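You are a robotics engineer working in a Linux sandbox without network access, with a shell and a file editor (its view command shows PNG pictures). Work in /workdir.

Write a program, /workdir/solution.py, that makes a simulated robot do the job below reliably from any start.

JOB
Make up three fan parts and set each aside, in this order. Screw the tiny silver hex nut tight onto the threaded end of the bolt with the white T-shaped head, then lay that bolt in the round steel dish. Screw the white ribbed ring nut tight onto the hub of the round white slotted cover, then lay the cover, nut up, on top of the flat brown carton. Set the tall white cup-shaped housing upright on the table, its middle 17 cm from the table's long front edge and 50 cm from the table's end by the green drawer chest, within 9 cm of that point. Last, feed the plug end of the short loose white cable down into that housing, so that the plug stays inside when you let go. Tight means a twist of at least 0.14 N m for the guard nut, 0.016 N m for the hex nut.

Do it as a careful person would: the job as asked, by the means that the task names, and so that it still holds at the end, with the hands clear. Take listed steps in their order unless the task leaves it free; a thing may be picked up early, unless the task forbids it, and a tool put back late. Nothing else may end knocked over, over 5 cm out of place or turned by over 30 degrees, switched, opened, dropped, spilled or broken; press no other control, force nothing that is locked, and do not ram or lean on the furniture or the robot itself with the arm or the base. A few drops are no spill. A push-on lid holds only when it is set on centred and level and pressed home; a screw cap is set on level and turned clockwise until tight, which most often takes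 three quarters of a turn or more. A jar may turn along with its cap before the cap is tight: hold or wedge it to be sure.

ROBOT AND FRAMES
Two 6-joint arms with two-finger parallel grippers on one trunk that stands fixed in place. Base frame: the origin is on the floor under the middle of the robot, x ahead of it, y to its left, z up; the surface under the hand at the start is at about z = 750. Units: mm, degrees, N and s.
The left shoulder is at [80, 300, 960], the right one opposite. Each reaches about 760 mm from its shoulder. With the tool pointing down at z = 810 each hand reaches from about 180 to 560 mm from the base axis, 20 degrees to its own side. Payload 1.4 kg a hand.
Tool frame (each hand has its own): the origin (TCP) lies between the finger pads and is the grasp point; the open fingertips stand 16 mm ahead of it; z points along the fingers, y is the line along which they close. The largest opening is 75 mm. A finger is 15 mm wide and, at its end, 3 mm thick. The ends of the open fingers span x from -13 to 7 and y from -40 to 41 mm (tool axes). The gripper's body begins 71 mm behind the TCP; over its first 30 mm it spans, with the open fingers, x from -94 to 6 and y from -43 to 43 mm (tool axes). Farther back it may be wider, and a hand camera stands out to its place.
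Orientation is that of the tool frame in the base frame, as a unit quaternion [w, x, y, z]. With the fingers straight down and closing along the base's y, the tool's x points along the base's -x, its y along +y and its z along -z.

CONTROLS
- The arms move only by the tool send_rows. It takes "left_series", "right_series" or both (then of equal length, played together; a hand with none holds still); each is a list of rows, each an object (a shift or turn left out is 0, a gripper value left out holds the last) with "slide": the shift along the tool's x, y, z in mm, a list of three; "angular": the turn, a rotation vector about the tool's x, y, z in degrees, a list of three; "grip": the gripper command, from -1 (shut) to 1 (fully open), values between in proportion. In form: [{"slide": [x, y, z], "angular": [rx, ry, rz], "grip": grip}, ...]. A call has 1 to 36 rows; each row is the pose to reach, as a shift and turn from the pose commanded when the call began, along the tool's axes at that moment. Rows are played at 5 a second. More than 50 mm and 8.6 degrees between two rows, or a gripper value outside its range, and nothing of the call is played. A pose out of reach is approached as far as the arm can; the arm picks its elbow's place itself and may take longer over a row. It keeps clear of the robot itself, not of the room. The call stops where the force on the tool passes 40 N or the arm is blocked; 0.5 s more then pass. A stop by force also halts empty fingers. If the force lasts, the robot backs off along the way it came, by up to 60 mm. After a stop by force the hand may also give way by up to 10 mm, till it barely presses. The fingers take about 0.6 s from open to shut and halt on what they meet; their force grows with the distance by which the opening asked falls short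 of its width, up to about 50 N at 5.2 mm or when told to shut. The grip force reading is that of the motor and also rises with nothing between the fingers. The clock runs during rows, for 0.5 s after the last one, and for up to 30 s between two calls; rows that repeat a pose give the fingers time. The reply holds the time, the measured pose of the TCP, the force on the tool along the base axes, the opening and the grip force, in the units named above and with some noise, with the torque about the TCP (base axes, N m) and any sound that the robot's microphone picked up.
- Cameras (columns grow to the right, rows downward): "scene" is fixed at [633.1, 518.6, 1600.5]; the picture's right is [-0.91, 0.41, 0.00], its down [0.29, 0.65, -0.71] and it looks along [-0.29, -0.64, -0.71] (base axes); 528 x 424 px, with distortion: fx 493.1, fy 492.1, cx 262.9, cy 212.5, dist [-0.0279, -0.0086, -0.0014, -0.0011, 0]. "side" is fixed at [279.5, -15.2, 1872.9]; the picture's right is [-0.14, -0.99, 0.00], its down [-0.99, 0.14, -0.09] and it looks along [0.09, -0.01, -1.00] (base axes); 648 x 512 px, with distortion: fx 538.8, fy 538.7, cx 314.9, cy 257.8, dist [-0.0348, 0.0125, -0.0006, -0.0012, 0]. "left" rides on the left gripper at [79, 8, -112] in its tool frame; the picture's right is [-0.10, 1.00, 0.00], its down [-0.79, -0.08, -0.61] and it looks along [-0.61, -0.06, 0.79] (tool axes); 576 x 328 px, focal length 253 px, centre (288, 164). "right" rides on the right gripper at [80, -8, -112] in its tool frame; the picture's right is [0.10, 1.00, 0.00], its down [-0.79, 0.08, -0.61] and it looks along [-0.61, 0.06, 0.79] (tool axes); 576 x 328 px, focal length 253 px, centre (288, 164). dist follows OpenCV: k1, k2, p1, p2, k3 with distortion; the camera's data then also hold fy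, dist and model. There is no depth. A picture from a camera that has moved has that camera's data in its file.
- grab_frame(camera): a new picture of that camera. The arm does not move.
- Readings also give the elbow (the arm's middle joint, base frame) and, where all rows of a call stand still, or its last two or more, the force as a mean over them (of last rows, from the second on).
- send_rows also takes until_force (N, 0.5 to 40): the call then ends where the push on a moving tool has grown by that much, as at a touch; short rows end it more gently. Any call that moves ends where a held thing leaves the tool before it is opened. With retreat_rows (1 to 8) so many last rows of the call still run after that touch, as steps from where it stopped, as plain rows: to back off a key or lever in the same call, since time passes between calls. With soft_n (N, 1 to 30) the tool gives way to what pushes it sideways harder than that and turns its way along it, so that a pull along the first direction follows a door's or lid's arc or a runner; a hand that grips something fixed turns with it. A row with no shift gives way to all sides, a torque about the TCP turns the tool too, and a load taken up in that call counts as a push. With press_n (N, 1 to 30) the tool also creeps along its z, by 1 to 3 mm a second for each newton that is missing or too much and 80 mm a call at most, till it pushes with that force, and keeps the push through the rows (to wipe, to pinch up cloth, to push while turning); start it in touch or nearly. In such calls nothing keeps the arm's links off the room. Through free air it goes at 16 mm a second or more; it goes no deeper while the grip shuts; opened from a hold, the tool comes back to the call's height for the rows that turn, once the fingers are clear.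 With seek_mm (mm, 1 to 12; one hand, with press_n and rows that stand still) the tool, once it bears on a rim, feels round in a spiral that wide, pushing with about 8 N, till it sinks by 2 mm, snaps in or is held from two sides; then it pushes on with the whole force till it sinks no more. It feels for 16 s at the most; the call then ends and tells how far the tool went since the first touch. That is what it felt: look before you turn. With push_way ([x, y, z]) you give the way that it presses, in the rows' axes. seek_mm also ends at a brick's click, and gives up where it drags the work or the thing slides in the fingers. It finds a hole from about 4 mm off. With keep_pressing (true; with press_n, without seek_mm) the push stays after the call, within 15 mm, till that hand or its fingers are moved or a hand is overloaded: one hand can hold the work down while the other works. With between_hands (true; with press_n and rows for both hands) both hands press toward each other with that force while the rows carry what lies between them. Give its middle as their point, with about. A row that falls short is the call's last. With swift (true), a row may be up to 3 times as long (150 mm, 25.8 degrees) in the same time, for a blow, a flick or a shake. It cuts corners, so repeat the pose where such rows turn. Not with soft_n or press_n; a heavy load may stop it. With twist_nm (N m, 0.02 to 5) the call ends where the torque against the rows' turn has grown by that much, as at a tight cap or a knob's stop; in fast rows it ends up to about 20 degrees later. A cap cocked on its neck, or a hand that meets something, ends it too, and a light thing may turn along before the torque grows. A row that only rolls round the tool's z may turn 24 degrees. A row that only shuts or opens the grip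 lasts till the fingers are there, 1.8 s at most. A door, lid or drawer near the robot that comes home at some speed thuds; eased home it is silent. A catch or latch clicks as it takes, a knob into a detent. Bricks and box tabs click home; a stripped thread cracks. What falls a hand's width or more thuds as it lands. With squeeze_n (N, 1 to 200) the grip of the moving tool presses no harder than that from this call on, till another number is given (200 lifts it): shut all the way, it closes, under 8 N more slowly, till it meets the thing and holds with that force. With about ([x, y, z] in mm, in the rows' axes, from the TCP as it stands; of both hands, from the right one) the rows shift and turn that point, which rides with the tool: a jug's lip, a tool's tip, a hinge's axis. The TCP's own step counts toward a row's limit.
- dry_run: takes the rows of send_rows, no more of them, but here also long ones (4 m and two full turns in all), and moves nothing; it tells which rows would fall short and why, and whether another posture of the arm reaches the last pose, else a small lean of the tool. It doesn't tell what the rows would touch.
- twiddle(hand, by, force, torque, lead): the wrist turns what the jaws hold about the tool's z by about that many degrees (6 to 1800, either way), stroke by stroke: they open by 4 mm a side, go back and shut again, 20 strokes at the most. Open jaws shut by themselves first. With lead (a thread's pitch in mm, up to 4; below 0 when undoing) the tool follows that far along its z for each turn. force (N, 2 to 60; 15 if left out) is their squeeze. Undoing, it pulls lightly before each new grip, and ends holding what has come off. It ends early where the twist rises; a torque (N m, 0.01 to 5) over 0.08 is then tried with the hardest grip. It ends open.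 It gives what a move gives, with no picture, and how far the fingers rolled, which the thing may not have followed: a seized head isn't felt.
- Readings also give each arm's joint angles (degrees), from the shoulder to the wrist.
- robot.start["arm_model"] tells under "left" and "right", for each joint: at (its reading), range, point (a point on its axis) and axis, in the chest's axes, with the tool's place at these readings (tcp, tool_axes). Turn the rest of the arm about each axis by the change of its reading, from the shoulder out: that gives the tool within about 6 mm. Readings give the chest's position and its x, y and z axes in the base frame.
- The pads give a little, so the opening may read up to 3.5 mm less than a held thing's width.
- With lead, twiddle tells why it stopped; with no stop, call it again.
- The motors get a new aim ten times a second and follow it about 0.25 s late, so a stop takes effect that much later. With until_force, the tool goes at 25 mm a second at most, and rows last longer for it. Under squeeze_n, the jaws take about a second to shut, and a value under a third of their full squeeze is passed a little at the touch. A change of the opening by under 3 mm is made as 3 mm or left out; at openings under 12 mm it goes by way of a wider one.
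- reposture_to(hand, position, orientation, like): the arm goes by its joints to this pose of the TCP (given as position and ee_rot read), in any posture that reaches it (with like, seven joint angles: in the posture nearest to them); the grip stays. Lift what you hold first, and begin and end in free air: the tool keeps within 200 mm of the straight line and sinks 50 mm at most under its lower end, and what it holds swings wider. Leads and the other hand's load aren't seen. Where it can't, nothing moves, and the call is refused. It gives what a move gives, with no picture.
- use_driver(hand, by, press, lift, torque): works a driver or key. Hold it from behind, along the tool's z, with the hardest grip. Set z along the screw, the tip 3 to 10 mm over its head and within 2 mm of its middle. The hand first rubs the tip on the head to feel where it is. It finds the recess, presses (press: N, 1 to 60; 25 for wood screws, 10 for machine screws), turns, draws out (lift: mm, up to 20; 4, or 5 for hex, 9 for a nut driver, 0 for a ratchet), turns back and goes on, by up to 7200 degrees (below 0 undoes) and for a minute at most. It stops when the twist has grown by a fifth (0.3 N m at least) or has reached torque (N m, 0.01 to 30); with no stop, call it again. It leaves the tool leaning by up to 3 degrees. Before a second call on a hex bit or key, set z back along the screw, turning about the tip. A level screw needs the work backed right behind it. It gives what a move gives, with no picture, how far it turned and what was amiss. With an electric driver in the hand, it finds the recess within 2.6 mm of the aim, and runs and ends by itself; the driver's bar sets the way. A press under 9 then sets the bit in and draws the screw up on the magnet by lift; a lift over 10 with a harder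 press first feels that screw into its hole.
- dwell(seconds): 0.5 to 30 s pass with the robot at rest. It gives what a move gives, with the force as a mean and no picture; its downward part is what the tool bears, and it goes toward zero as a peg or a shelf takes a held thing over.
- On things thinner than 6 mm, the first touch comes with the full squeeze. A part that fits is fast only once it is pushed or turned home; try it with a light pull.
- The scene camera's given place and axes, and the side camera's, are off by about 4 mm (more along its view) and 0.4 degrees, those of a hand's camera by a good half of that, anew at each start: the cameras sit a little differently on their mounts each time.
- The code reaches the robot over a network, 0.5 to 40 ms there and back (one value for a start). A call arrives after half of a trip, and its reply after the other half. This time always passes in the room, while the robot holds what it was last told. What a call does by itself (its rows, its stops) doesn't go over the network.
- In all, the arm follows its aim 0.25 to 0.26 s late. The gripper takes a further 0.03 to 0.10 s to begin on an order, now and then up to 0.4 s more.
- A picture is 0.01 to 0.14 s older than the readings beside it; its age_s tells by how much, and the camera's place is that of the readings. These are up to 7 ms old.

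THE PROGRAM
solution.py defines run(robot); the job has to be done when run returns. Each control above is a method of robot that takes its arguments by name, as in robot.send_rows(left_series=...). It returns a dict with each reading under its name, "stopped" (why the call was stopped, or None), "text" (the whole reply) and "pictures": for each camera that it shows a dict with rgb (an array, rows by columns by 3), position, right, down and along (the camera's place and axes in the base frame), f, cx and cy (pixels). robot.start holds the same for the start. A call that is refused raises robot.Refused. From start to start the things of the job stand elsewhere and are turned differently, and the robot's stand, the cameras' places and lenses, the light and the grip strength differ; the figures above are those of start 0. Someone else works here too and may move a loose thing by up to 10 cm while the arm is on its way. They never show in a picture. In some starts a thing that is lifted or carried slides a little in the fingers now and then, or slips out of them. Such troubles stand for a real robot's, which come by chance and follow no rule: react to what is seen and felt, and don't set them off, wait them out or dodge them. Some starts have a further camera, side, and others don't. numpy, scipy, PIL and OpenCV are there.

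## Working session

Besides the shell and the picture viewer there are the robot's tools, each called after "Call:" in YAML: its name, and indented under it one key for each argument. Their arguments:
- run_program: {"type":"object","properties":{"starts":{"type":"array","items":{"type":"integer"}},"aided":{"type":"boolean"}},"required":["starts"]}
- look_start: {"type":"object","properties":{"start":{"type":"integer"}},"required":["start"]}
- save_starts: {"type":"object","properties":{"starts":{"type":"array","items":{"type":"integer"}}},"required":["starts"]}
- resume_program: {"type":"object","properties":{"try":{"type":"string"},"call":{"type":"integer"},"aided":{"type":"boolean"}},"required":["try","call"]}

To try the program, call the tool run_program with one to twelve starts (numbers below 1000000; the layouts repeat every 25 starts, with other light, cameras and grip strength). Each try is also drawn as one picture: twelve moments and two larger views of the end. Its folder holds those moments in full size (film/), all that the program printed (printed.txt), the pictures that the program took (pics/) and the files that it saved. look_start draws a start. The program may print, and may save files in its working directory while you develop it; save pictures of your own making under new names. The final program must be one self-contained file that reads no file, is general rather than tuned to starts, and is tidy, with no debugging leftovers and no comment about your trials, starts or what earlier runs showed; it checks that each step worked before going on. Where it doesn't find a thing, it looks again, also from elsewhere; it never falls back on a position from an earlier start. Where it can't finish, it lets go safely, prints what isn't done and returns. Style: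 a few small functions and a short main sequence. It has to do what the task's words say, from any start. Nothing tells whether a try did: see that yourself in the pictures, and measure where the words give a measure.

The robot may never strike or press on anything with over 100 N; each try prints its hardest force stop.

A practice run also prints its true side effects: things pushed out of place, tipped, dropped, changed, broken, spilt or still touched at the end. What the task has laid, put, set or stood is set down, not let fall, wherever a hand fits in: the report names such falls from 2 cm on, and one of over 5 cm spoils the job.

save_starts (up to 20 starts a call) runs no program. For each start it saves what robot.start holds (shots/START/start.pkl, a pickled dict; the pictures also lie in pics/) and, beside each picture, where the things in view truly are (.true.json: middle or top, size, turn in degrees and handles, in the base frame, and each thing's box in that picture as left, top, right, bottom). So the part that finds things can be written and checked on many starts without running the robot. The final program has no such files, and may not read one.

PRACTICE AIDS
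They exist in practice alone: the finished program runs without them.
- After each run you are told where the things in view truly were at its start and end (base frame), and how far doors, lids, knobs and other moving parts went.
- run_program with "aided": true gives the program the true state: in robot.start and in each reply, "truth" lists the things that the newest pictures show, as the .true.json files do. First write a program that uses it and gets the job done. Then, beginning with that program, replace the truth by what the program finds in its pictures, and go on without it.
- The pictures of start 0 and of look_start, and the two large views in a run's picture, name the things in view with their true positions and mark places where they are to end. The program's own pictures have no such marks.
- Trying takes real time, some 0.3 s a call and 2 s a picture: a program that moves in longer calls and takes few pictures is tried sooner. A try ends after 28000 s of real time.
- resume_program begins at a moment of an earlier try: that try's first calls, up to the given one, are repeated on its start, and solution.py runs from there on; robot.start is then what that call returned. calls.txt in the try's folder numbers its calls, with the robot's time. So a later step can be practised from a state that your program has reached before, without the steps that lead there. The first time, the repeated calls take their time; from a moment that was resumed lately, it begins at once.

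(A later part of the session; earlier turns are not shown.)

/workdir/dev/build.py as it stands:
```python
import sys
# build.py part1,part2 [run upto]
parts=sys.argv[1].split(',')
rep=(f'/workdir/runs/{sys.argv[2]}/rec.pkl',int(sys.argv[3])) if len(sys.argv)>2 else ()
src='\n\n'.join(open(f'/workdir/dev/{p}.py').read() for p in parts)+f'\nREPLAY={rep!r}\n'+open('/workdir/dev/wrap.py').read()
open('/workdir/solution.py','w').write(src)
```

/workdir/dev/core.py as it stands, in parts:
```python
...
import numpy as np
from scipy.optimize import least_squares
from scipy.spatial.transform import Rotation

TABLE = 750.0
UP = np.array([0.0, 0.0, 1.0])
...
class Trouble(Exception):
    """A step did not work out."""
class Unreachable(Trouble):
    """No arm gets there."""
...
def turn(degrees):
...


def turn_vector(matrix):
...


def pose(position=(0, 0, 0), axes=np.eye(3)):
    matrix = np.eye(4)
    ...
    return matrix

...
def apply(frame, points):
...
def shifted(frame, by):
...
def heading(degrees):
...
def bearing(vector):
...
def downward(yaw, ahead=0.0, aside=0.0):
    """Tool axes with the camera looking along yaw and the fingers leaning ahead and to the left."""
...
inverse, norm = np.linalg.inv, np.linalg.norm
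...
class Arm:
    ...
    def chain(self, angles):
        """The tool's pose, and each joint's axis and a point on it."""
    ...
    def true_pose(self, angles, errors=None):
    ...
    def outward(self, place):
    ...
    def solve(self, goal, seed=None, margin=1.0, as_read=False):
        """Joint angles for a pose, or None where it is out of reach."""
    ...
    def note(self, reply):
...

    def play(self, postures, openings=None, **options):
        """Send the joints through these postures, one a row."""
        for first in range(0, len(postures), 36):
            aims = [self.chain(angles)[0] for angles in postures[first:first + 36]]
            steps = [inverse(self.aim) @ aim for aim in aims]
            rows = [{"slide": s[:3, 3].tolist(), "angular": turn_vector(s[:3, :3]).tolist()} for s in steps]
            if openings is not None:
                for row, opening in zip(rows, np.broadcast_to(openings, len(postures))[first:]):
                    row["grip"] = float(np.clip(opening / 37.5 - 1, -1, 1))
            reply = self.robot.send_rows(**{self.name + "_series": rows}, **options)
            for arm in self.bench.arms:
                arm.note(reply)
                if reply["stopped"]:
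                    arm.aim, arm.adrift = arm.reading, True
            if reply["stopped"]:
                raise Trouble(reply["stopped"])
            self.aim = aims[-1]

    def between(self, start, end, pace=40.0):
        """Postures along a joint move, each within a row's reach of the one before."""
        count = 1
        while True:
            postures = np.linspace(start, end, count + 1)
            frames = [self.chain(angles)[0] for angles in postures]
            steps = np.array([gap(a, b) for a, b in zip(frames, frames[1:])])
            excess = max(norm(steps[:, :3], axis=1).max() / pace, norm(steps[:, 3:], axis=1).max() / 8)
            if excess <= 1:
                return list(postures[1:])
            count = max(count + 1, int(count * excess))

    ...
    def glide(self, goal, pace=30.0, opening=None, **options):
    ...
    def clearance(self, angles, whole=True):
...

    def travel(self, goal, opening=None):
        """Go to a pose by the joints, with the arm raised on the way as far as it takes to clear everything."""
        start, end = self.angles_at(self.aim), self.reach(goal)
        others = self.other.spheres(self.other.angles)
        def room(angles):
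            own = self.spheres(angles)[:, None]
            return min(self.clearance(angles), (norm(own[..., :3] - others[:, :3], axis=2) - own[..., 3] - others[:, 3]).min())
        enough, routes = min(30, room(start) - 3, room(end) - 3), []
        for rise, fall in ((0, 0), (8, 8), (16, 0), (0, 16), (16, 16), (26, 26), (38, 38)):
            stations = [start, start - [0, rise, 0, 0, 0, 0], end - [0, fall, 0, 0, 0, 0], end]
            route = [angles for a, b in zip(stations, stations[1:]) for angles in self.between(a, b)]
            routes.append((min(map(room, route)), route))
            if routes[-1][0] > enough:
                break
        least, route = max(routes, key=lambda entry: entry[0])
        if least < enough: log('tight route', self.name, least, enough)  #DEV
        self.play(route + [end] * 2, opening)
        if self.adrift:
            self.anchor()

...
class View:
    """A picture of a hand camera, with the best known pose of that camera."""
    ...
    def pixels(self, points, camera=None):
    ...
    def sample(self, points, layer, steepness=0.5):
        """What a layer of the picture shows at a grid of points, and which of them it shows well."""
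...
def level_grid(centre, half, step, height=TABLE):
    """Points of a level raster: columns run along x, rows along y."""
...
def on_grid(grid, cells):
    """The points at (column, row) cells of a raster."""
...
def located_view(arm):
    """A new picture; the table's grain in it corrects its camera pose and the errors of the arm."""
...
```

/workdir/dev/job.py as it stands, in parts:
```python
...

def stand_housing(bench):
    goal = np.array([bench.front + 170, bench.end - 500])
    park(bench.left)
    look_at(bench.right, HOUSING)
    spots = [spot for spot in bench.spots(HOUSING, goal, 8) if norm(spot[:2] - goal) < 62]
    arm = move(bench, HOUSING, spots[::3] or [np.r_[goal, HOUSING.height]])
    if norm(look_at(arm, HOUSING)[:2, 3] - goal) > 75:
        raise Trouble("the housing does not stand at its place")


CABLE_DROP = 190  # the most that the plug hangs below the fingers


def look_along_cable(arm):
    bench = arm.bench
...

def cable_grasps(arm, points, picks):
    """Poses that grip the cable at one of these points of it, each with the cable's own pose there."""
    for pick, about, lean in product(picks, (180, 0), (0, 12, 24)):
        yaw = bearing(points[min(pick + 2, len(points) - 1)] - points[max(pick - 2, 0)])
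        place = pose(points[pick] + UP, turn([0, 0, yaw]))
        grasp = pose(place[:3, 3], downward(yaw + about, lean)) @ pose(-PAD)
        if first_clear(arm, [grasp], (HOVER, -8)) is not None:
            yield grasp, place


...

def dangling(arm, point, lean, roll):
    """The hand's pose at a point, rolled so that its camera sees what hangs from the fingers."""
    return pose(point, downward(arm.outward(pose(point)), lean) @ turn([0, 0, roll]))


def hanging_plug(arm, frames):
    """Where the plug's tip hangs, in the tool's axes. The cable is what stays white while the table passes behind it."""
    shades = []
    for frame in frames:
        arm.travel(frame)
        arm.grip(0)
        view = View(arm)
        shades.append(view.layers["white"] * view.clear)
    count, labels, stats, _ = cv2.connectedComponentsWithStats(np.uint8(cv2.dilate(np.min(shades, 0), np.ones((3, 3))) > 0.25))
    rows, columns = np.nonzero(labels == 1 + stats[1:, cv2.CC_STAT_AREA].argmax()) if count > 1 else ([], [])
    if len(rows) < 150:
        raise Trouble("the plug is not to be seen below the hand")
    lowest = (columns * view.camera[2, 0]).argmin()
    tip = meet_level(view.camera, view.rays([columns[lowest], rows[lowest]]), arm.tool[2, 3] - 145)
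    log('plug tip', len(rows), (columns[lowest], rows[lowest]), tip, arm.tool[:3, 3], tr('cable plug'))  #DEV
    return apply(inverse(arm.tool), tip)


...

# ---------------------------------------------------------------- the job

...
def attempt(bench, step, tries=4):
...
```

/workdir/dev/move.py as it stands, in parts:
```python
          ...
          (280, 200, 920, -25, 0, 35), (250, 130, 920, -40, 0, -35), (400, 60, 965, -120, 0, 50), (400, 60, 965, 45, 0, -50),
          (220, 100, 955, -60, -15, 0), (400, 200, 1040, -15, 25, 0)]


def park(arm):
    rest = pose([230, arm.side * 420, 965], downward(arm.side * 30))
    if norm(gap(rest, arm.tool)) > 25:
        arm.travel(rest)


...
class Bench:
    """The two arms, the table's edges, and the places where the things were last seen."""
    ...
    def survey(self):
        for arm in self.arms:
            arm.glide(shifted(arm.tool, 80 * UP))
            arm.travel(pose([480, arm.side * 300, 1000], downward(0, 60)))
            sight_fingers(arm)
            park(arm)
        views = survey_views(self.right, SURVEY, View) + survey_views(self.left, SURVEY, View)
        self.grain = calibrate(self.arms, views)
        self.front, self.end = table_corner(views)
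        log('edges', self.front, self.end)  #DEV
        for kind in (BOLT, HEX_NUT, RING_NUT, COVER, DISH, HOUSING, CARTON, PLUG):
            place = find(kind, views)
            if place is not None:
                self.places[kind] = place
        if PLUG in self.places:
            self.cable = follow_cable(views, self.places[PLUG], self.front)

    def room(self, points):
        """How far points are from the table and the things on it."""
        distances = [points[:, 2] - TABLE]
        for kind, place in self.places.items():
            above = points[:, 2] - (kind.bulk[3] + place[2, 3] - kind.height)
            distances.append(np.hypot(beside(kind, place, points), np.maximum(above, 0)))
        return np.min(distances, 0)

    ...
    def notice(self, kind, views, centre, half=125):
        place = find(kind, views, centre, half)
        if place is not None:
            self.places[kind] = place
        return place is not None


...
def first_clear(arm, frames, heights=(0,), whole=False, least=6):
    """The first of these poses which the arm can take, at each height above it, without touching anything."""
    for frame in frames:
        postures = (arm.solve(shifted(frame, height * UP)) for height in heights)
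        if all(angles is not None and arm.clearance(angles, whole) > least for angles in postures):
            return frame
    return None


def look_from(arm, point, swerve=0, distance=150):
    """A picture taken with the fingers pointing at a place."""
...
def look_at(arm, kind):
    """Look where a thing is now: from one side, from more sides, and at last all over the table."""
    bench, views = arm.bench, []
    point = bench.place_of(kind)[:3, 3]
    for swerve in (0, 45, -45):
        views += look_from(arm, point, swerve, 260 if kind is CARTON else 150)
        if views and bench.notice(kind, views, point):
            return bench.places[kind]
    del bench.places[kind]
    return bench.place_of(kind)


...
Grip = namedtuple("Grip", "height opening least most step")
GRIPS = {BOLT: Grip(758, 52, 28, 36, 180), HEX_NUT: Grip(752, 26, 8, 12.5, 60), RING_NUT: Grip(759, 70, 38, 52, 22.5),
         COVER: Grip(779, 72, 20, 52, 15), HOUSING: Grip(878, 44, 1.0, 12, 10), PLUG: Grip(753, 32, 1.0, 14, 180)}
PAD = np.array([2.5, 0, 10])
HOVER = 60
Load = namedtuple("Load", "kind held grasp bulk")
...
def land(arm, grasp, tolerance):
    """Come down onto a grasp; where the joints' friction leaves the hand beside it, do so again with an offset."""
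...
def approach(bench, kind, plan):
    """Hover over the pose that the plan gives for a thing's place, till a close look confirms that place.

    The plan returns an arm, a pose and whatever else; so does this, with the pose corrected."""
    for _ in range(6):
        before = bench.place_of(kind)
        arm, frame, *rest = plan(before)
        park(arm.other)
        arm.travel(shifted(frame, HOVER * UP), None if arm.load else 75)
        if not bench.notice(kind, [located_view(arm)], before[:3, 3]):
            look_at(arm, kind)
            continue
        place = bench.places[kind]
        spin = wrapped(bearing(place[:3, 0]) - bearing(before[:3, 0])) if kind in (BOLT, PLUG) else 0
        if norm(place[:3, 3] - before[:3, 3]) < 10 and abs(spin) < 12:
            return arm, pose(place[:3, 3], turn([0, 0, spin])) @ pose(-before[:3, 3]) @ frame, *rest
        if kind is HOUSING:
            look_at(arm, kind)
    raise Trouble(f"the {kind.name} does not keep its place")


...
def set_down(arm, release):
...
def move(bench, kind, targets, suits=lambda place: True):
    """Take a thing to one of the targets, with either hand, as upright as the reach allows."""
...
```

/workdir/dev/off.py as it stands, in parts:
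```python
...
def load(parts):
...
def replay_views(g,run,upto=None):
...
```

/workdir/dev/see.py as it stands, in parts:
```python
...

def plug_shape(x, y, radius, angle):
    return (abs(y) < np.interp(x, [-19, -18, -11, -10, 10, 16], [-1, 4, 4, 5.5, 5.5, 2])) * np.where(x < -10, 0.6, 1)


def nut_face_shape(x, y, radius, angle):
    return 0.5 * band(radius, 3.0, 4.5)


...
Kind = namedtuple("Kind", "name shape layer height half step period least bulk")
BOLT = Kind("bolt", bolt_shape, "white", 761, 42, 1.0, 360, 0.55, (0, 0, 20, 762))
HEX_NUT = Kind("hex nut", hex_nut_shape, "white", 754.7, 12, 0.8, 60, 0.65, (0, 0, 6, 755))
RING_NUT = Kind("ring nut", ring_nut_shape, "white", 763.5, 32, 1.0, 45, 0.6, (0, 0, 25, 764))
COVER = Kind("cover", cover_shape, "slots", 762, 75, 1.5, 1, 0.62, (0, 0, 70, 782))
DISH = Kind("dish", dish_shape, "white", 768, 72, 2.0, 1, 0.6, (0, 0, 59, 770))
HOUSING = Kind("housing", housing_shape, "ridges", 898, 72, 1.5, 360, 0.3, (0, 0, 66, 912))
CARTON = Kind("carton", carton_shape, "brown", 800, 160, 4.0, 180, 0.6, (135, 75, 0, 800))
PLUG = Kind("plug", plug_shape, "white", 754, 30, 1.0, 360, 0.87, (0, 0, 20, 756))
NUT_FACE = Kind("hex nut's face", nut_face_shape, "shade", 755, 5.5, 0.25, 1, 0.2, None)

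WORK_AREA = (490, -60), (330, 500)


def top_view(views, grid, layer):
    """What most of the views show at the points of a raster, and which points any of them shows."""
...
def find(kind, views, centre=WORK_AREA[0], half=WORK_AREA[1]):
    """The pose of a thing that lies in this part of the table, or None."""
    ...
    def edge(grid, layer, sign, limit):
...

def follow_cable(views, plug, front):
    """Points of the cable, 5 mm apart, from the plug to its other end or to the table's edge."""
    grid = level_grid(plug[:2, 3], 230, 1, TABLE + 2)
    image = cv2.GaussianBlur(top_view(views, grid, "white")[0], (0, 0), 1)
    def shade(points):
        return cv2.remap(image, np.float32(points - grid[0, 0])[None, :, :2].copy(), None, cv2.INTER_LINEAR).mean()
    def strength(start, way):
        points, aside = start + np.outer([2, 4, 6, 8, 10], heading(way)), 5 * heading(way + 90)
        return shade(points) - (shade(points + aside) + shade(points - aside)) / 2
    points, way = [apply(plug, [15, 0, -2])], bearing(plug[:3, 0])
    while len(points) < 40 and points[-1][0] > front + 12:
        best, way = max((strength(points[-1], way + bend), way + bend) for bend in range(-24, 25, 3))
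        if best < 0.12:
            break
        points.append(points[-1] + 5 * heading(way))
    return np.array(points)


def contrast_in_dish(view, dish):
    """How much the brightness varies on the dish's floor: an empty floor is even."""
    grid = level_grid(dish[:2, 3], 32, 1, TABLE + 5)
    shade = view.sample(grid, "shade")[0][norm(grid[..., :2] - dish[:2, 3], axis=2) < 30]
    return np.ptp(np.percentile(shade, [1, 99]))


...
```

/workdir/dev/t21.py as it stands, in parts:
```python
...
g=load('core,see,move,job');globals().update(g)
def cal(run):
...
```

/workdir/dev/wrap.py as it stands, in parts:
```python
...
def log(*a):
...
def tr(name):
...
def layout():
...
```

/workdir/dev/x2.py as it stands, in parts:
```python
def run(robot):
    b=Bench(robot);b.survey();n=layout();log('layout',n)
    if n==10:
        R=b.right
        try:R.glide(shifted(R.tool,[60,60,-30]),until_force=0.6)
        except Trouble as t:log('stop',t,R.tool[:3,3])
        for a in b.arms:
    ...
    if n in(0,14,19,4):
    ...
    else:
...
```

View /workdir/v/a.png

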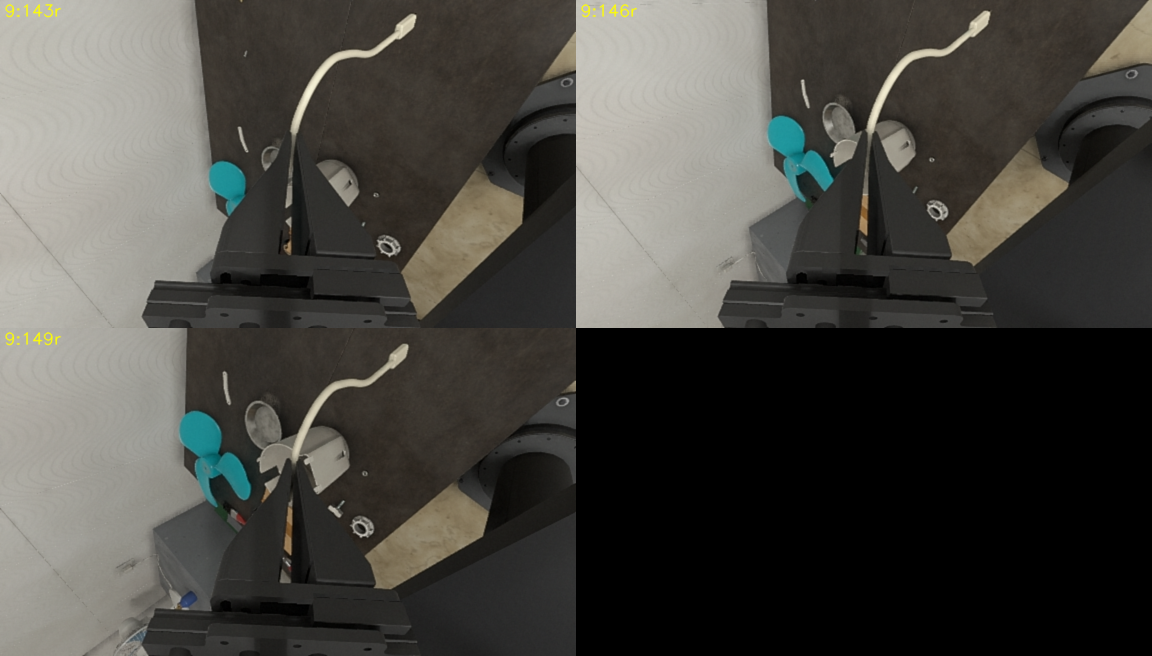

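```bash
cd /workdir/dev; cp see.py see_v2.py; cp job.py job_v2.py; cp move.py move_v2.py; cp core.py core_v2.py
python3 - <<'E'
import re
def sub(f,a,b,n=1):
    s=open(f).read();assert s.count(a)>=1,(f,a);assert n==0 or s.count(a)==n,(f,a,s.count(a));open(f,'w').write(s.replace(a,b))
def cut(f,start,end,new):
    s=open(f).read();i=s.index(start);j=s.index(end,i);open(f,'w').write(s[:i]+new+s[j:])
sub('core.py','from scipy.spatial.transform import Rotation','from scipy.spatial.distance import cdist\nfrom scipy.spatial.transform import Rotation')
cut('core.py','    def play(self','    def between','''    def row(self, reading):
        step = inverse(self.aim) @ reading
        return {"slide": step[:3, 3].tolist(), "angular": turn_vector(step[:3, :3]).tolist()}

    def play(self, postures, opening=None, **options):
        """Send the joints through these postures, one a row."""
        grip = {} if opening is None else {"grip": float(np.clip(opening / 37.5 - 1, -1, 1))}
        for first in range(0, len(postures), 36):
            aims = [self.chain(angles)[0] for angles in postures[first:first + 36]]
            reply = self.robot.send_rows(**{self.name + "_series": [{**self.row(aim), **grip} for aim in aims]}, **options)
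            stop = reply["stopped"] or next((line for line in reply["text"].splitlines() if "out of reach" in line), None)
            for arm in self.bench.arms:
                arm.note(reply)
                if stop:
                    arm.aim, arm.adrift = arm.reading, True
            if stop:
                raise Trouble(stop)
            self.aim = aims[-1]

''')
sub('core.py','''    def travel(self''','''    def meets_body(self, angles):
        """Whether this posture, or one a little nearer, would run into the robot itself."""
        spheres = self.spheres(angles, whole=False)[:len(self.BODY)]
        if (spheres[:, 0] - spheres[:, 3]).min() > 215:
            return False
        row = self.row(shifted(self.chain(angles)[0], [-10, 0, -4]))
        return "robot's body" in self.robot.dry_run(**{self.name + "_series": [row]})["text"]

    def travel(self''')
cut('see.py','def plug_shape','def nut_face_shape','')
sub('see.py','PLUG = Kind("plug", plug_shape, "white", 754, 30, 1.0, 360, 0.87, (0, 0, 20, 756))','CABLE = Kind("cable", None, "white", 753, 110, 1.0, 360, 0.4, (0, 0, 20, 756))')
cut('see.py','def follow_cable','def contrast_in_dish','''def slender(image, width):
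    """What is bright in a raster and narrower than so many cells."""
    return cv2.morphologyEx(image, cv2.MORPH_TOPHAT, cv2.getStructuringElement(cv2.MORPH_ELLIPSE, (width, width)))


def centre_line(outline):
    """Points 5 mm apart along the middle of a long, thin outline, and its width at each."""
    first, last = sorted(np.unravel_index(cdist(outline, outline).argmax(), (len(outline),) * 2))
    side, other = outline[first:last + 1], np.vstack([outline[last:], outline[:first + 1]])
    across = other[cdist(side, other).argmin(1)]
    middle = uniform_filter1d(np.c_[(side + across) / 2, norm(side - across, axis=1) + 1], 7, axis=0, mode="nearest")
    along = np.r_[0, norm(np.diff(middle[:, :3], axis=0), axis=1).cumsum()]
    line = np.transpose([np.interp(np.arange(0, along[-1], 5), along, column) for column in middle.T])
    return line[:, :3], line[:, 3]


def trace_cable(views, centre, half, front):
    """Points of the cable from its plug on: a thin white line with one thick end, whole or cut off by the table's edge."""
    grid = level_grid(centre[:2], np.add(half, CABLE.half), 1, CABLE.height)
    image = slender(cv2.GaussianBlur(top_view(views, grid, "white")[0], (0, 0), 0.7), 19)
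    lines = [np.zeros((0, 3))]
    for outline in cv2.findContours(np.uint8(image > CABLE.least), cv2.RETR_EXTERNAL, cv2.CHAIN_APPROX_NONE)[0]:
        if 70 < len(outline) < 600:
            points, widths = centre_line(on_grid(grid, outline[:, 0]))
            if widths[:5].sum() < widths[-5:].sum():
                points, widths = points[::-1], widths[::-1]
            whole = len(points) > CABLE_POINTS or points[-1, 0] < front + 12 < points[0, 0] - 10
            if len(points) > 8: log('line', len(points), points[0], points[-1], widths[1:5].mean().round(1), np.percentile(widths[7:], [50, 90]), whole)  #DEV
            if len(points) > 8 and whole and np.percentile(widths[7:], 80) < min(8, widths[1:5].mean() / 1.25):
                lines.append(points)
    return max(lines, key=len)


''')
sub('see.py','WORK_AREA = (490, -60), (330, 500)','WORK_AREA = (490, -60), (330, 500)\nCABLE_POINTS = 36  # the whole cable is longer than so many steps of 5 mm')
sub('core.py','from scipy.optimize','from scipy.ndimage import uniform_filter1d\nfrom scipy.optimize')
E
cat > t28.py <<'E'
from t21 import *
for run in sys.argv[1:]:
    A,V,b=cal(run);T=V[-1].truth;print(run,b.front,T['cable plug']['centre'],T['white cable']['corners'][::2])
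    t=time.time();p=trace_cable(V,*WORK_AREA,b.front);print('=>',len(p),p[:1],round(time.time()-t,1))
E
python3 t28.py 025_start3 024_start5 024_start7 024_start9 025_start10 025_start14 023_start2 023_start12 024_start0 025_start19 2>&1 | cut -c1-200
```

```text
Traceback (most recent call last):
  File "/workdir/dev/t28.py", line 1, in <module>
    from t21 import *
  File "/workdir/dev/t21.py", line 2, in <module>
    g=load('core,see,move,job');globals().update(g)
  File "/workdir/dev/off.py", line 6, in load
    exec('\n'.join(open(f'/workdir/dev/{p}.py').read() for p in parts.split(',')),g);g['np'].set_printoptions(precision=2,suppress=True,linewidth=170);return g
    ~~~~^^^^^^^^^^^^^^^^^^^^^^^^^^^^^^^^^^^^^^^^^^^^^^^^^^^^^^^^^^^^^^^^^^^^^^^^^^^^
  File "<string>", line 827, in <module>
NameError: name 'PLUG' is not defined
```

```bash
cd /workdir/dev; cat > ed.py <<'E'
def sub(f,a,b,n=1):
    s=open(f).read();assert s.count(a)>=1,(f,a);assert n==0 or s.count(a)==n,(f,a,s.count(a));open(f,'w').write(s.replace(a,b))
def cut(f,start,end,new):
    s=open(f).read();i=s.index(start);j=s.index(end,i) if end else len(s);open(f,'w').write(s[:i]+new+s[j:])
E
python3 - <<'E'
from ed import *
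cut('move.py','        for kind in (BOLT, HEX_NUT','    def room','''        for kind in (BOLT, HEX_NUT, RING_NUT, COVER, DISH, HOUSING, CARTON, CABLE):
            self.notice(kind, views, *WORK_AREA)

''')
sub('move.py','''        """How far points are from the table and the things on it."""
        distances = [points[:, 2] - TABLE]''','''        """How far points are from the table, the things on it and the beam that carries the arms."""
        distances = [points[:, 2] - TABLE, norm(np.maximum(abs(points) - BEAM, 0), axis=1)]''')
sub('move.py','''def park(arm):''','''BEAM = (145, 450, 855)  # how far it reaches ahead, aside and up


def park(arm):''')
sub('move.py','''(220, 100, 955, -60, -15, 0), (400, 200, 1040, -15, 25, 0)]


BEAM''','''(220, 100, 955, -60, -15, 0), (400, 200, 1040, -15, 25, 0)]
BEAM''')
sub('move.py','''        place = find(kind, views, centre, half)
        if place''','''        if kind is CABLE:
            self.cable = trace_cable(views, centre, half, self.front)
            place = pose(self.cable.mean(0)) if len(self.cable) else None
        else:
            place = find(kind, views, centre, half)
        if place''')
sub('move.py','''        if all(angles is not None and arm.clearance(angles, whole) > least for angles in postures):
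            return frame''','''        if all(angles is not None and arm.clearance(angles, whole) > least and not arm.meets_body(angles) for angles in postures):
            return frame''')
sub('move.py','260 if kind is CARTON else 150','260 if kind in (CARTON, CABLE) else 150')
sub('move.py','PLUG: Grip(753, 32, 1.0, 14, 180)','CABLE: Grip(753, 32, 1.0, 14, 180)')
sub('move.py','if kind in (BOLT, PLUG) else 0','if kind is BOLT else 0')
cut('job.py','def stand_housing','def cable_grasps','''def stand_housing(bench):
    goal = np.array([bench.front + 170, bench.end - 500])
    park(bench.left)
    if norm(look_at(bench.right, HOUSING)[:2, 3] - goal) > 72:
        spots = [spot for spot in bench.spots(HOUSING, goal, 8) if norm(spot[:2] - goal) < 56]
        arm = move(bench, HOUSING, spots[::3] or [np.r_[goal, HOUSING.height]])
        if norm(look_at(arm, HOUSING)[:2, 3] - goal) > 72:
            raise Trouble("the housing does not stand at its place")


PLUG_DROP = 155  # about how far the plug's tip hangs below fingers that hold the cable's other end


''')
cut('job.py','def cable_grasps','def dangling','''def cable_grasps(arm, picks):
    """Poses that grip the cable at one of these points of it, each with the cable's own pose there."""
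    points = arm.bench.cable
    for pick, about, lean in product(picks, (180, 0), (0, 12, 24)):
        yaw = bearing(points[min(pick + 2, len(points) - 1)] - points[max(pick - 2, 0)])
        place = pose(points[pick], turn([0, 0, yaw]))
        grasp = pose(points[pick], downward(yaw + about, lean)) @ pose(-PAD)
        if first_clear(arm, [grasp], (HOVER, -8)) is not None:
            yield grasp, place


def grip_cable(arm, grasp, place):
    arm.travel(shifted(grasp, HOVER * UP), GRIPS[CABLE].opening)
    white, seen = located_view(arm).sample(arm.bench.cable[None], "white", 0.3)
    log('cable there', white[seen])  #DEV
    if seen.sum() > 4 and np.percentile(white[seen], 60) < 0.25:
        raise Trouble("the cable is no longer where it was")
    land(arm, grasp, 4)
    arm.grip(0, squeeze_n=200)
    log('holding cable', arm.opening)  #DEV
    if not GRIPS[CABLE].least < arm.opening < GRIPS[CABLE].most:
        raise Trouble("the fingers missed the cable")
    arm.load = Load(CABLE, inverse(arm.tool) @ place, arm.tool, np.zeros((1, 4)))
    del arm.bench.places[CABLE]
    arm.bench.cable = np.zeros((0, 3))
    arm.glide(shifted(grasp, HOVER * UP), 12)


def lay_cable_out(arm):
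    """Draw the cable, by its plug end, onto the open table."""
    middle = np.array([arm.bench.front + 135, arm.bench.end - 790, CABLE.height])
    for grasp, place in cable_grasps(arm, range(3, min(len(arm.bench.cable), 19), 3)):
        frames = (pose(middle - 80 * heading(way), turn([0, 0, way])) @ inverse(place) @ grasp for way in (90, -90, 60, -60, 0))
        release = first_clear(arm, frames, (HOVER, -8))
        if release is not None:
            grip_cable(arm, grasp, place)
            set_down(arm, release)
            arm.bench.places[CABLE] = pose(middle)
            return
    raise Unreachable("the cable is out of reach")


def take_cable(arm):
    """Grip the cable near its bare end."""
    for _ in range(3):
        look_at(arm, CABLE)
        count = len(arm.bench.cable)
        for grasp, place in cable_grasps(arm, [count - 6] if count > CABLE_POINTS else []):
            return grip_cable(arm, grasp, place)
        lay_cable_out(arm)
    raise Trouble("the cable's end is not to be reached")


''')
cut('job.py','def hanging_plug','# ---------------------------------------------------------------- the job','''def hanging_plug(views):
    """Where the plug's tip hangs, in the tool's axes. The cable is what stays white while the table passes behind it."""
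    shades = []
    for view in views:
        tool = view.camera @ inverse(view.arm.mount)
        grid = apply(pose(tool[:3, 3], turn([0, 0, view.arm.outward(tool)])), level_grid((0, 0), 115, 1, -PLUG_DROP))
        white, seen = view.sample(grid, "white")
        shades.append(cv2.dilate(slender(white, 27) * seen, np.ones((9, 9))))
    count, labels, sizes, _ = cv2.connectedComponentsWithStats(np.uint8(np.min(shades, 0) > 0.4))
    if count < 2 or sizes[1:, cv2.CC_STAT_AREA].max() < 250:
        raise Trouble("the plug is not to be seen below the hand")
    points = grid[labels == 1 + sizes[1:, cv2.CC_STAT_AREA].argmax()]
    remote = norm(view.pixels(points) - view.pixels(tool[:3, 3]), axis=1)
    tip = points[remote > remote.max() - 8].mean(0)
    log('plug tip', len(points), tip, tool[:3, 3], tr('cable plug'))  #DEV
    return apply(inverse(tool), tip)


def steady_view(arm, frame):
    arm.travel(frame)
    arm.grip(0)
    return View(arm)


def feed_cable(bench):
    """Let the cable hang from its bare end, see where the plug is, and lower that to the housing's floor."""
    arm = bench.right
    stand_housing(bench)
    take_cable(arm)
    top, roll = np.r_[bench.places[HOUSING][:2, 3], HOUSING.bulk[3] + PLUG_DROP + 35], np.copysign(90, arm.angles[5])
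    farthest = top + 40 * heading(arm.outward(pose(top)))
    lean = next((lean for lean in range(28, 66, 6) if arm.solve(dangling(arm, farthest, lean, roll)) is not None), 66)
    stations = [(bench.front + x, bench.end - y, top[2]) for x, y in ((150, 800), (110, 750), (150, 700))]
    tip = hanging_plug([steady_view(arm, dangling(arm, station, lean, roll)) for station in stations])
    axes = dangling(arm, top, lean, roll)[:3, :3]
    offset = axes @ tip * [1, 1, 0]
    view = steady_view(arm, pose(top - offset, axes))
    arm.robot.grab_frame(camera='scene'); log('over', lean, top, tr('cable plug'), tr('motor cowl'))  #DEV
    if bench.notice(HOUSING, [view], top) and norm(bench.places[HOUSING][:2, 3] - top[:2]) > 20:
        raise Trouble("the housing is no longer where it was")
    arm.glide(pose(top - offset - 110 * UP, axes), 6)
    View(arm); log('in', tr('cable plug'))  #DEV
    lows = (pose(np.r_[(top - offset / 4)[:2], z], axes) for z in range(885, 940, 10))
    arm.glide(first_clear(arm, lows), 6)
    View(arm); log('low', arm.tool[:3, 3], arm.opening, tr('cable plug'))  #DEV
    arm.grip(30)
    arm.load = None
    arm.glide(pose(top - 100 * UP, axes), 10)
    View(arm); log('free', tr('cable plug'), tr('white cable'))  #DEV
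    arm.glide(pose(top - 30 * UP, axes), 10)
    View(arm); arm.robot.grab_frame(camera='scene')  #DEV
    stand_housing(bench)
    look_from(arm, bench.places[HOUSING][:3, 3], 45); look_from(arm, bench.places[HOUSING][:3, 3], -45) #DEV
    park(arm)


''')
E
python3 lint.py; python3 t28.py 025_start3 024_start5 024_start7 024_start9 025_start10 025_start14 023_start2 023_start12 024_start0 025_start19 2>&1 | cut -c1-200
```

```text
unused local errors in cameras
unused local k in call
unused: ['attempt', 'feed_cable', 'fit_hex_nut', 'fit_ring_nut', 'lay_bolt_in_dish', 'lay_cover_on_carton', 'layout', 'os', 'stand_housing', 'time', 'zlib']
025_start3 267.0 [322.0, -183.0, 756.0] [[311.0, -194.0, 756.0], [209.0, -305.0, 691.0]]
line 13 [401.57 307.43 753.  ] [460.66 308.92 753.  ] 6.9 [6.02 6.72] False
line 18 [399.03 157.28 753.  ] [396.14 112.5  753.  ] 13.6 [ 3.91 20.03] False
line 16 [822.87  47.99 753.  ] [792.43 115.   753.  ] 10.1 [11.46 12.24] False
line 17 [497.54  52.47 753.  ] [463.71  19.14 753.  ] 19.0 [6.44 7.52] False
line 13 [ 311.37 -181.76  753.  ] [ 271.14 -225.5   753.  ] 7.0 [5.24 5.47] True
line 12 [ 435.14 -492.09  753.  ] [ 407.79 -445.93  753.  ] 9.5 [4.46 7.6 ] False
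line 9 [ 366.16 -520.09  753.  ] [ 327.86 -520.14  753.  ] 2.9 [1.12 1.21] False
line 12 [ 493.5  -561.07  753.  ] [ 446.88 -535.13  753.  ] 4.6 [3.04 3.86] False
line 14 [ 392.3  -563.24  753.  ] [ 330.29 -552.64  753.  ] 9.2 [ 9.86 11.24] False
line 24 [ 881.7  -492.93  753.  ] [ 823.64 -589.57  753.  ] 10.8 [11.55 11.72] False
line 9 [ 485.22 -591.07  753.  ] [ 452.79 -568.    753.  ] 3.6 [2.33 3.05] False
line 13 [ 457.64 -585.29  753.  ] [ 484.58 -600.73  753.  ] 7.4 [ 6.06 11.06] False
line 11 [ 810.71 -621.67  753.  ] [ 803.86 -669.64  753.  ] 12.4 [10.24 12.21] False
=> 13 [[ 311.37 -181.76  753.  ]] 1.4
024_start5 235.0 [279.0, -165.0, 753.0] [[273.0, -151.0, 753.0], [205.0, -10.0, 721.0]]
line 11 [340.43 550.   753.  ] [356.75 507.87 753.  ] 4.6 [4.61 5.32] False
line 13 [864.19 415.25 753.  ] [832.64 365.71 753.  ] 4.6 [3.08 4.4 ] False
line 13 [366.48 112.26 753.  ] [351.    70.57 753.  ] 13.7 [5.   5.94] False
line 17 [780.43  14.54 753.  ] [745.43  84.   753.  ] 12.5 [13.35 13.9 ] False
line 10 [442.67  21.77 753.  ] [408.14   3.5  753.  ] 5.2 [4.64 4.69] False
line 13 [452.29  11.72 753.  ] [420.29 -19.57 753.  ] 10.8 [5.06 7.01] False
line 13 [ 895.69 -121.77  753.  ] [ 857.86 -146.14  753.  ] 3.6 [2.74 3.64] False
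line 23 [ 418.   -153.57  753.  ] [ 456.14 -128.8   753.  ] 5.3 [ 7.47 12.59] False
line 18 [ 281.58 -177.49  753.  ] [ 239.43 -105.14  753.  ] 11.0 [5.42 5.52] True
line 12 [ 637.43 -430.64  753.  ] [ 685.84 -434.53  753.  ] 12.2 [6.46 6.73] False
line 17 [ 358.41 -534.94  753.  ] [ 292.07 -559.64  753.  ] 4.0 [3.23 4.15] False
line 11 [ 438.06 -566.1   753.  ] [ 393.43 -543.93  753.  ] 7.2 [5.36 5.48] False
line 15 [ 362.94 -607.89  753.  ] [ 295.43 -598.86  753.  ] 10.3 [10.73 11.23] False
line 23 [ 821.63 -542.84  753.  ] [ 786.57 -642.57  753.  ] 10.7 [11.9  12.33] False
=> 18 [[ 281.58 -177.49  753.  ]] 1.4
024_start7 177.0 [216.0, -423.0, 753.0] [[228.0, -599.0, 752.0], [217.0, -438.0, 752.0]]
line 13 [318.5  505.24 753.  ] [292.71 454.36 753.  ] 3.9 [3.15 3.32] False
line 16 [808.79 315.32 753.  ] [773.93 253.71 753.  ] 4.8 [5.39 6.44] False
line 13 [306.66  12.05 753.  ] [294.79 -31.57 753.  ] 13.0 [5.   6.32] False
line 17 [722.25 -94.25 753.  ] [689.43 -23.07 753.  ] 13.1 [13.79 13.92] False
line 13 [ 396.79 -114.54  753.  ] [354.43 -86.71 753.  ] 27.6 [25.47 32.53] False
line 37 [ 295.72 -189.64  753.  ] [ 273.93 -261.57  753.  ] 5.7 [10.08 21.49] True
line 12 [ 574.21 -538.57  753.  ] [ 619.83 -539.75  753.  ] 10.3 [6.43 8.29] False
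line 42 [ 200.36 -403.07  753.  ] [ 212.55 -595.31  753.  ] 9.4 [5.42 6.7 ] True
line 17 [ 311.73 -642.45  753.  ] [ 290.36 -573.14  753.  ] 13.6 [ 9.93 12.69] False
=> 42 [[ 200.36 -403.07  753.  ]] 1.4
024_start9 243.0 [248.0, -369.0, 753.0] [[306.0, -202.0, 752.0], [253.0, -355.0, 752.0]]
line 11 [348.43 550.   753.  ] [363.2  507.41 753.  ] 5.3 [4.64 5.5 ] False
line 16 [878.33 420.83 753.  ] [842.93 358.57 753.  ] 5.5 [4.85 6.05] False
line 11 [322.93 339.36 753.  ] [372.36 338.79 753.  ] 4.8 [3.47 4.33] False
line 10 [396.25 261.67 753.  ] [351.5  262.36 753.  ] 4.9 [2.19 2.24] False
line 13 [378.75 109.31 753.  ] [361.93  69.57 753.  ] 14.1 [4.36 6.03] False
line 17 [790.31   9.83 753.  ] [752.43  77.07 753.  ] 12.2 [12.98 13.54] False
line 10 [453.14  19.4  753.  ] [418.29   2.64 753.  ] 5.2 [3.54 3.88] False
line 14 [461.52  12.43 753.  ] [432.79 -23.64 753.  ] 12.1 [5.91 6.52] False
line 15 [ 910.44 -128.79  753.  ] [ 859.86 -152.14  753.  ] 3.8 [4.05 6.11] False
line 41 [ 247.29 -380.21  753.  ] [ 304.19 -201.43  753.  ] 7.7 [5.03 5.37] True
line 11 [ 641.29 -437.57  753.  ] [ 686.51 -438.08  753.  ] 12.7 [6.08 6.94] False
line 17 [ 360.38 -537.61  753.  ] [ 294.14 -561.64  753.  ] 4.0 [2.72 3.59] False
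line 15 [ 363.56 -610.27  753.  ] [ 296.43 -599.93  753.  ] 10.4 [10.48 11.1 ] False
line 9 [ 376.79 -621.43  753.  ] [ 403.51 -639.37  753.  ] 7.3 [2.38 3.13] False
line 24 [ 792.5  -651.14  753.  ] [ 826.21 -547.52  753.  ] 11.2 [11.94 12.46] False
=> 41 [[ 247.29 -380.21  753.  ]] 1.4
025_start10 239.0 [444.0, -388.0, 753.0] [[440.0, -373.0, 752.0], [405.0, -216.0, 752.0]]
line 13 [352.57 478.21 753.  ] [351.75 534.74 753.  ] 5.1 [3.87 4.07] False
line 9 [871.34 354.09 753.  ] [851.57 319.79 753.  ] 4.7 [2.06 2.56] False
line 13 [373.57  56.23 753.  ] [357.93  17.71 753.  ] 12.9 [4.9  6.01] False
line 17 [786.93 -41.06 753.  ] [752.43  29.   753.  ] 12.9 [13.78 13.93] False
line 10 [451.2  -32.92 753.  ] [415.29 -47.29 753.  ] 5.6 [3.6  4.11] False
line 13 [458.06 -42.95 753.  ] [423.86 -71.43 753.  ] 8.1 [4.72 6.  ] False
line 17 [ 814.36 -225.57  753.  ] [ 891.18 -241.18  753.  ] 8.2 [4.99 5.7 ] False
line 17 [ 333.79 -269.57  753.  ] [ 343.29 -203.71  753.  ] 8.4 [4.77 6.14] False
line 11 [ 737.14 -304.57  753.  ] [ 784.14 -298.14  753.  ] 9.3 [3.89 4.97] False
line 42 [ 447.36 -402.2   753.  ] [ 401.43 -216.14  753.  ] 12.0 [5.14 5.32] True
line 12 [ 836.01 -414.53  753.  ] [ 808.29 -428.64  753.  ] 15.7 [3.79 6.39] False
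line 9 [ 642.43 -485.79  753.  ] [ 670.88 -509.7   753.  ] 10.6 [5.77 6.1 ] False
line 9 [ 386.88 -550.76  753.  ] [ 361.43 -522.21  753.  ] 10.6 [4.13 5.85] False
line 9 [ 359.43 -561.86  753.  ] [ 388.98 -581.05  753.  ] 4.7 [3.82 4.5 ] False
line 13 [ 364.23 -590.53  753.  ] [ 316.79 -620.79  753.  ] 3.3 [2.87 3.25] False
line 12 [ 845.   -583.61  753.  ] [ 807.   -622.57  753.  ] 12.5 [11.28 12.78] False
line 9 [ 426.57 -623.66  753.  ] [ 391.79 -610.14  753.  ] 6.2 [2.53 3.42] False
=> 42 [[ 447.36 -402.2   753.  ]] 1.4
025_start14 241.0 [279.0, -210.0, 753.0] [[273.0, -196.0, 753.0], [205.0, -55.0, 721.0]]
line 17 [907.64 547.45 753.  ] [827.79 549.79 753.  ] 6.0 [4.99 6.  ] False
line 11 [872.61 462.72 753.  ] [847.36 420.64 753.  ] 5.5 [3.87 4.4 ] False
line 12 [490.97 322.91 753.  ] [438.64 324.79 753.  ] 8.1 [5.11 6.77] False
line 17 [336.57 318.43 753.  ] [406.12 322.59 753.  ] 11.6 [8.   8.15] False
line 13 [373.76 165.31 753.  ] [358.29 123.71 753.  ] 13.8 [4.   5.39] False
line 17 [788.    63.43 753.  ] [754.43 134.   753.  ] 12.2 [12.   12.69] False
line 15 [450.79  71.71 753.  ] [432.57  28.36 753.  ] 10.3 [7.12 8.14] False
line 10 [915.7  -59.45 753.  ] [895.43 -26.21 753.  ] 15.3 [11.75 16.75] False
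line 18 [ 288.4  -219.38  753.  ] [ 245.43 -147.43  753.  ] 11.0 [4.69 4.91] True
line 11 [ 365.43 -423.07  753.  ] [ 390.01 -462.51  753.  ] 11.6 [10.32 11.63] False
line 18 [ 365.92 -482.44  753.  ] [ 295.36 -508.79  753.  ] 3.7 [2.4  3.88] False
line 11 [ 416.56 -523.78  753.  ] [ 456.64 -553.07  753.  ] 4.8 [4.73 5.55] False
line 15 [ 365.85 -550.35  753.  ] [ 298.29 -543.64  753.  ] 11.1 [10.25 10.74] False
line 31 [ 849.22 -474.15  753.  ] [ 780.86 -603.57  753.  ] 12.0 [12.04 12.35] False
line 13 [ 422.36 -594.29  753.  ] [ 423.79 -654.14  753.  ] 3.4 [2.03 2.37] False
=> 18 [[ 288.4  -219.38  753.  ]] 1.5
023_start2 237.0 [455.0, -260.0, 753.0] [[452.0, -245.0, 753.0], [312.0, -272.0, 752.0]]
line 15 [357.35 477.12 753.  ] [351.36 538.93 753.  ] 4.7 [4.71 5.03] False
line 11 [327.82 501.1  753.  ] [324.64 452.79 753.  ] 3.6 [2.96 3.35] False
line 13 [869.71 360.13 753.  ] [836.71 311.57 753.  ] 6.5 [4.65 6.13] False
line 13 [340.43  61.57 753.  ] [356.14  22.62 753.  ] 12.6 [4.45 7.64] False
line 9 [448.1  -30.03 753.  ] [413.21 -39.5  753.  ] 6.0 [3.33 4.59] False
line 18 [743.43  29.14 753.  ] [783.38 -40.39 753.  ] 13.1 [13.33 13.58] False
line 14 [450.94 -37.19 753.  ] [423.64 -70.57 753.  ] 9.3 [5.92 9.2 ] False
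line 48 [ 299.43 -138.57  753.  ] [ 403.86 -192.98  753.  ] 14.4 [14.3  22.62] True
line 17 [ 367.57 -205.36  753.  ] [ 386.4  -160.04  753.  ] 5.2 [4.43 7.96] False
line 13 [ 360.9  -217.19  753.  ] [ 318.64 -190.93  753.  ] 5.2 [4.27 5.12] False
line 15 [ 325.79 -221.93  753.  ] [ 366.49 -224.61  753.  ] 8.9 [3.08 9.07] False
line 16 [ 909.86 -235.2   753.  ] [ 835.86 -225.07  753.  ] 6.6 [3.97 4.79] False
line 40 [ 454.71 -255.01  753.  ] [ 308.07 -267.57  753.  ] 9.3 [4.76 6.91] True
line 25 [ 899.22 -268.49  753.  ] [ 782.64 -250.64  753.  ] 14.1 [14.19 14.99] False
line 10 [ 726.71 -302.86  753.  ] [ 770.74 -295.84  753.  ] 11.8 [4.79 4.93] False
line 9 [ 666.16 -507.72  753.  ] [ 637.43 -481.79  753.  ] 12.1 [6.18 9.54] False
line 9 [ 383.23 -576.89  753.  ] [ 354.43 -557.36  753.  ] 4.5 [4.16 5.99] False
line 17 [ 356.71 -586.67  753.  ] [ 290.   -609.57  753.  ] 3.3 [2.64 3.51] False
line 19 [ 786.93 -653.57  753.  ] [ 833.04 -578.33  753.  ] 11.7 [12.02 12.41] False
=> 40 [[ 454.71 -255.01  753.  ]] 1.4
023_start12 277.0 [385.0, -491.0, 753.0] [[380.0, -477.0, 752.0], [333.0, -323.0, 752.0]]
line 9 [379.46 500.35 753.  ] [372.29 461.71 753.  ] 4.5 [2.9  3.83] False
line 9 [353.79 470.52 753.  ] [348.21 431.79 753.  ] 3.2 [2.6 3.2] False
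line 19 [415.37   9.39 753.  ] [399.93 -32.43 753.  ] 10.2 [10.08 19.92] False
line 17 [792.43 -25.   753.  ] [825.1  -95.79 753.  ] 11.8 [11.69 12.31] False
line 13 [ 502.91 -112.81  753.  ] [463.43 -83.71 753.  ] 8.2 [6.06 7.41] False
line 42 [ 377.54 -503.45  753.  ] [ 321.43 -320.29  753.  ] 11.6 [5.45 5.79] True
line 11 [ 709.67 -559.42  753.  ] [ 679.43 -536.    753.  ] 15.0 [10.69 12.75] False
line 16 [ 395.55 -642.91  753.  ] [ 332.43 -661.86  753.  ] 3.0 [2.11 2.66] False
=> 42 [[ 377.54 -503.45  753.  ]] 1.4
024_start0 169.0 [387.0, -392.0, 753.0] [[420.0, -219.0, 752.0], [390.0, -377.0, 752.0]]
line 24 [312.45 541.83 753.  ] [265.86 441.79 753.  ] 3.2 [2.7  3.74] False
line 10 [801.99 353.08 753.  ] [779.93 314.71 753.  ] 5.0 [2.48 2.81] False
line 12 [305.46 264.51 753.  ] [251.86 267.79 753.  ] 8.0 [8.2 9. ] False
line 10 [272.3   54.62 753.  ] [287.07  16.64 753.  ] 10.1 [4.07 4.39] False
line 17 [716.93 -42.02 753.  ] [681.43  27.   753.  ] 13.7 [13.74 14.16] False
line 34 [378.77 -31.62 753.  ] [354.57 -75.57 753.  ] 29.9 [12.51 32.92] False
line 13 [ 281.29 -158.57  753.  ] [ 319.55 -125.84  753.  ] 9.1 [2.18 2.43] False
line 20 [ 381.36 -200.5   753.  ] [ 343.71 -136.71  753.  ] 12.6 [6.22 8.9 ] False
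line 24 [ 311.43 -244.36  753.  ] [ 288.06 -170.16  753.  ] 9.3 [4.43 8.77] False
line 42 [ 363.57 -408.79  753.  ] [ 394.03 -220.59  753.  ] 12.1 [5.32 5.8 ] True
line 11 [ 569.29 -487.64  753.  ] [ 613.27 -489.24  753.  ] 12.2 [6.11 6.29] False
line 24 [ 300.79 -594.29  753.  ] [ 285.88 -524.04  753.  ] 8.9 [13.28 26.97] False
line 11 [ 762.13 -587.38  753.  ] [ 731.86 -626.64  753.  ] 11.5 [ 9.9  11.15] False
line 31 [ 314.43 -605.07  753.  ] [ 334.89 -654.31  753.  ] 23.5 [ 8.44 29.8 ] False
=> 42 [[ 363.57 -408.79  753.  ]] 1.4
025_start19 259.0 [468.0, -284.0, 753.0] [[460.0, -298.0, 752.0], [382.0, -439.0, 752.0]]
line 12 [382.33 503.37 753.  ] [366.43 550.   753.  ] 4.5 [3.44 4.03] False
line 13 [395.73 109.5  753.  ] [378.29  70.71 753.  ] 13.3 [3.47 6.95] False
line 17 [804.86   7.5  753.  ] [770.43  77.07 753.  ] 11.8 [12.42 12.89] False
line 12 [478.28   7.68 753.  ] [446.93 -22.57 753.  ] 7.2 [5.3  6.13] False
line 42 [ 492.14 -267.76  753.  ] [ 398.71 -434.57  753.  ] 11.7 [6.68 7.56] True
line 12 [ 689.8  -460.85  753.  ] [ 658.43 -434.79  753.  ] 14.4 [10.86 12.06] False
line 17 [ 377.15 -537.18  753.  ] [ 310.36 -559.86  753.  ] 3.8 [2.73 3.36] False
line 14 [ 378.86 -608.18  753.  ] [ 315.43 -601.79  753.  ] 9.6 [10.52 11.  ] False
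line 29 [ 805.57 -654.64  753.  ] [ 858.79 -530.64  753.  ] 12.1 [12.11 12.56] False
=> 42 [[ 492.14 -267.76  753.  ]] 1.5
```

```bash
cd /workdir/dev; python3 - <<'E'
from ed import *
sub('see.py',"            if len(points) > 8: log('line', len(points), points[0], points[-1], widths[1:5].mean().round(1), np.percentile(widths[7:], [50, 90]), whole)  #DEV\n            if len(points) > 8 and whole and np.percentile(widths[7:], 80) < min(8, widths[1:5].mean() / 1.25):",
"            if len(points) > 8 and whole: log('line', len(points), points[0], points[-1], widths[1:5].mean().round(1), np.percentile(widths[7:], [50, 75]))  #DEV\n            if 8 < len(points) < 48 and whole and np.percentile(widths[7:], 75) < min(9.5, widths[1:5].mean() / 1.15):")
open('job.py','a').write('''

STEPS = {fit_hex_nut: "screw the hex nut onto the bolt", lay_bolt_in_dish: "lay the bolt in the dish",
         fit_ring_nut: "screw the ring nut onto the cover", lay_cover_on_carton: "lay the cover on the carton",
         stand_housing: "stand the housing at its place", feed_cable: "feed the plug into the housing"}


def run(robot):
    bench = Bench(robot)
    left_to_do = dict(STEPS)
    if attempt(bench, Bench.survey, 2):
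        for step in STEPS:
            if not attempt(bench, step):
                break
            del left_to_do[step]
    print("Not done: " + "; ".join(left_to_do.values()) if left_to_do else "The job is done.")
''')
open('x2.py','w').write('''def run(robot):
    b=Bench(robot);b.survey();n=layout();log('layout',n)
    if COVER in b.places and norm(b.places[COVER][:2,3]-[b.front+170,b.end-500])<400:attempt(b,lay_cover_on_carton,2)
    move(b,RING_NUT,b.spots(RING_NUT,np.array([b.front+50,b.end-400]))[:12:4])
    if attempt(b,stand_housing,2):attempt(b,feed_cable,2)
''')
E
cat > t29.py <<'E'
from t21 import *
g['tr']=lambda n:None
A,V,b=cal('025_start9');e,c,G=pickle.load(open('cal_025_start9.pkl','rb'))
A,V=replay_views(g,'025_start9',150);V=V[-3:]
for v in V:v.arm.bench.front=b.front;v.arm.errors=e['right'];v.camera=v.arm.true_pose(v.angles)@v.arm.mount
print(hanging_plug(V))
E
python3 t29.py; python3 build.py core,see,move,job,x2; python3 lint.py
```

```text
plug tip 3272 [ 378.03 -266.33  938.43] [ 353.93 -212.2  1093.43] None
[ 59.54  92.47 124.26]
unused local grip in play
unused local errors in cameras
unused local along in centre_line
unused local k in call
unused: ['os', 'time', 'zlib']
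```

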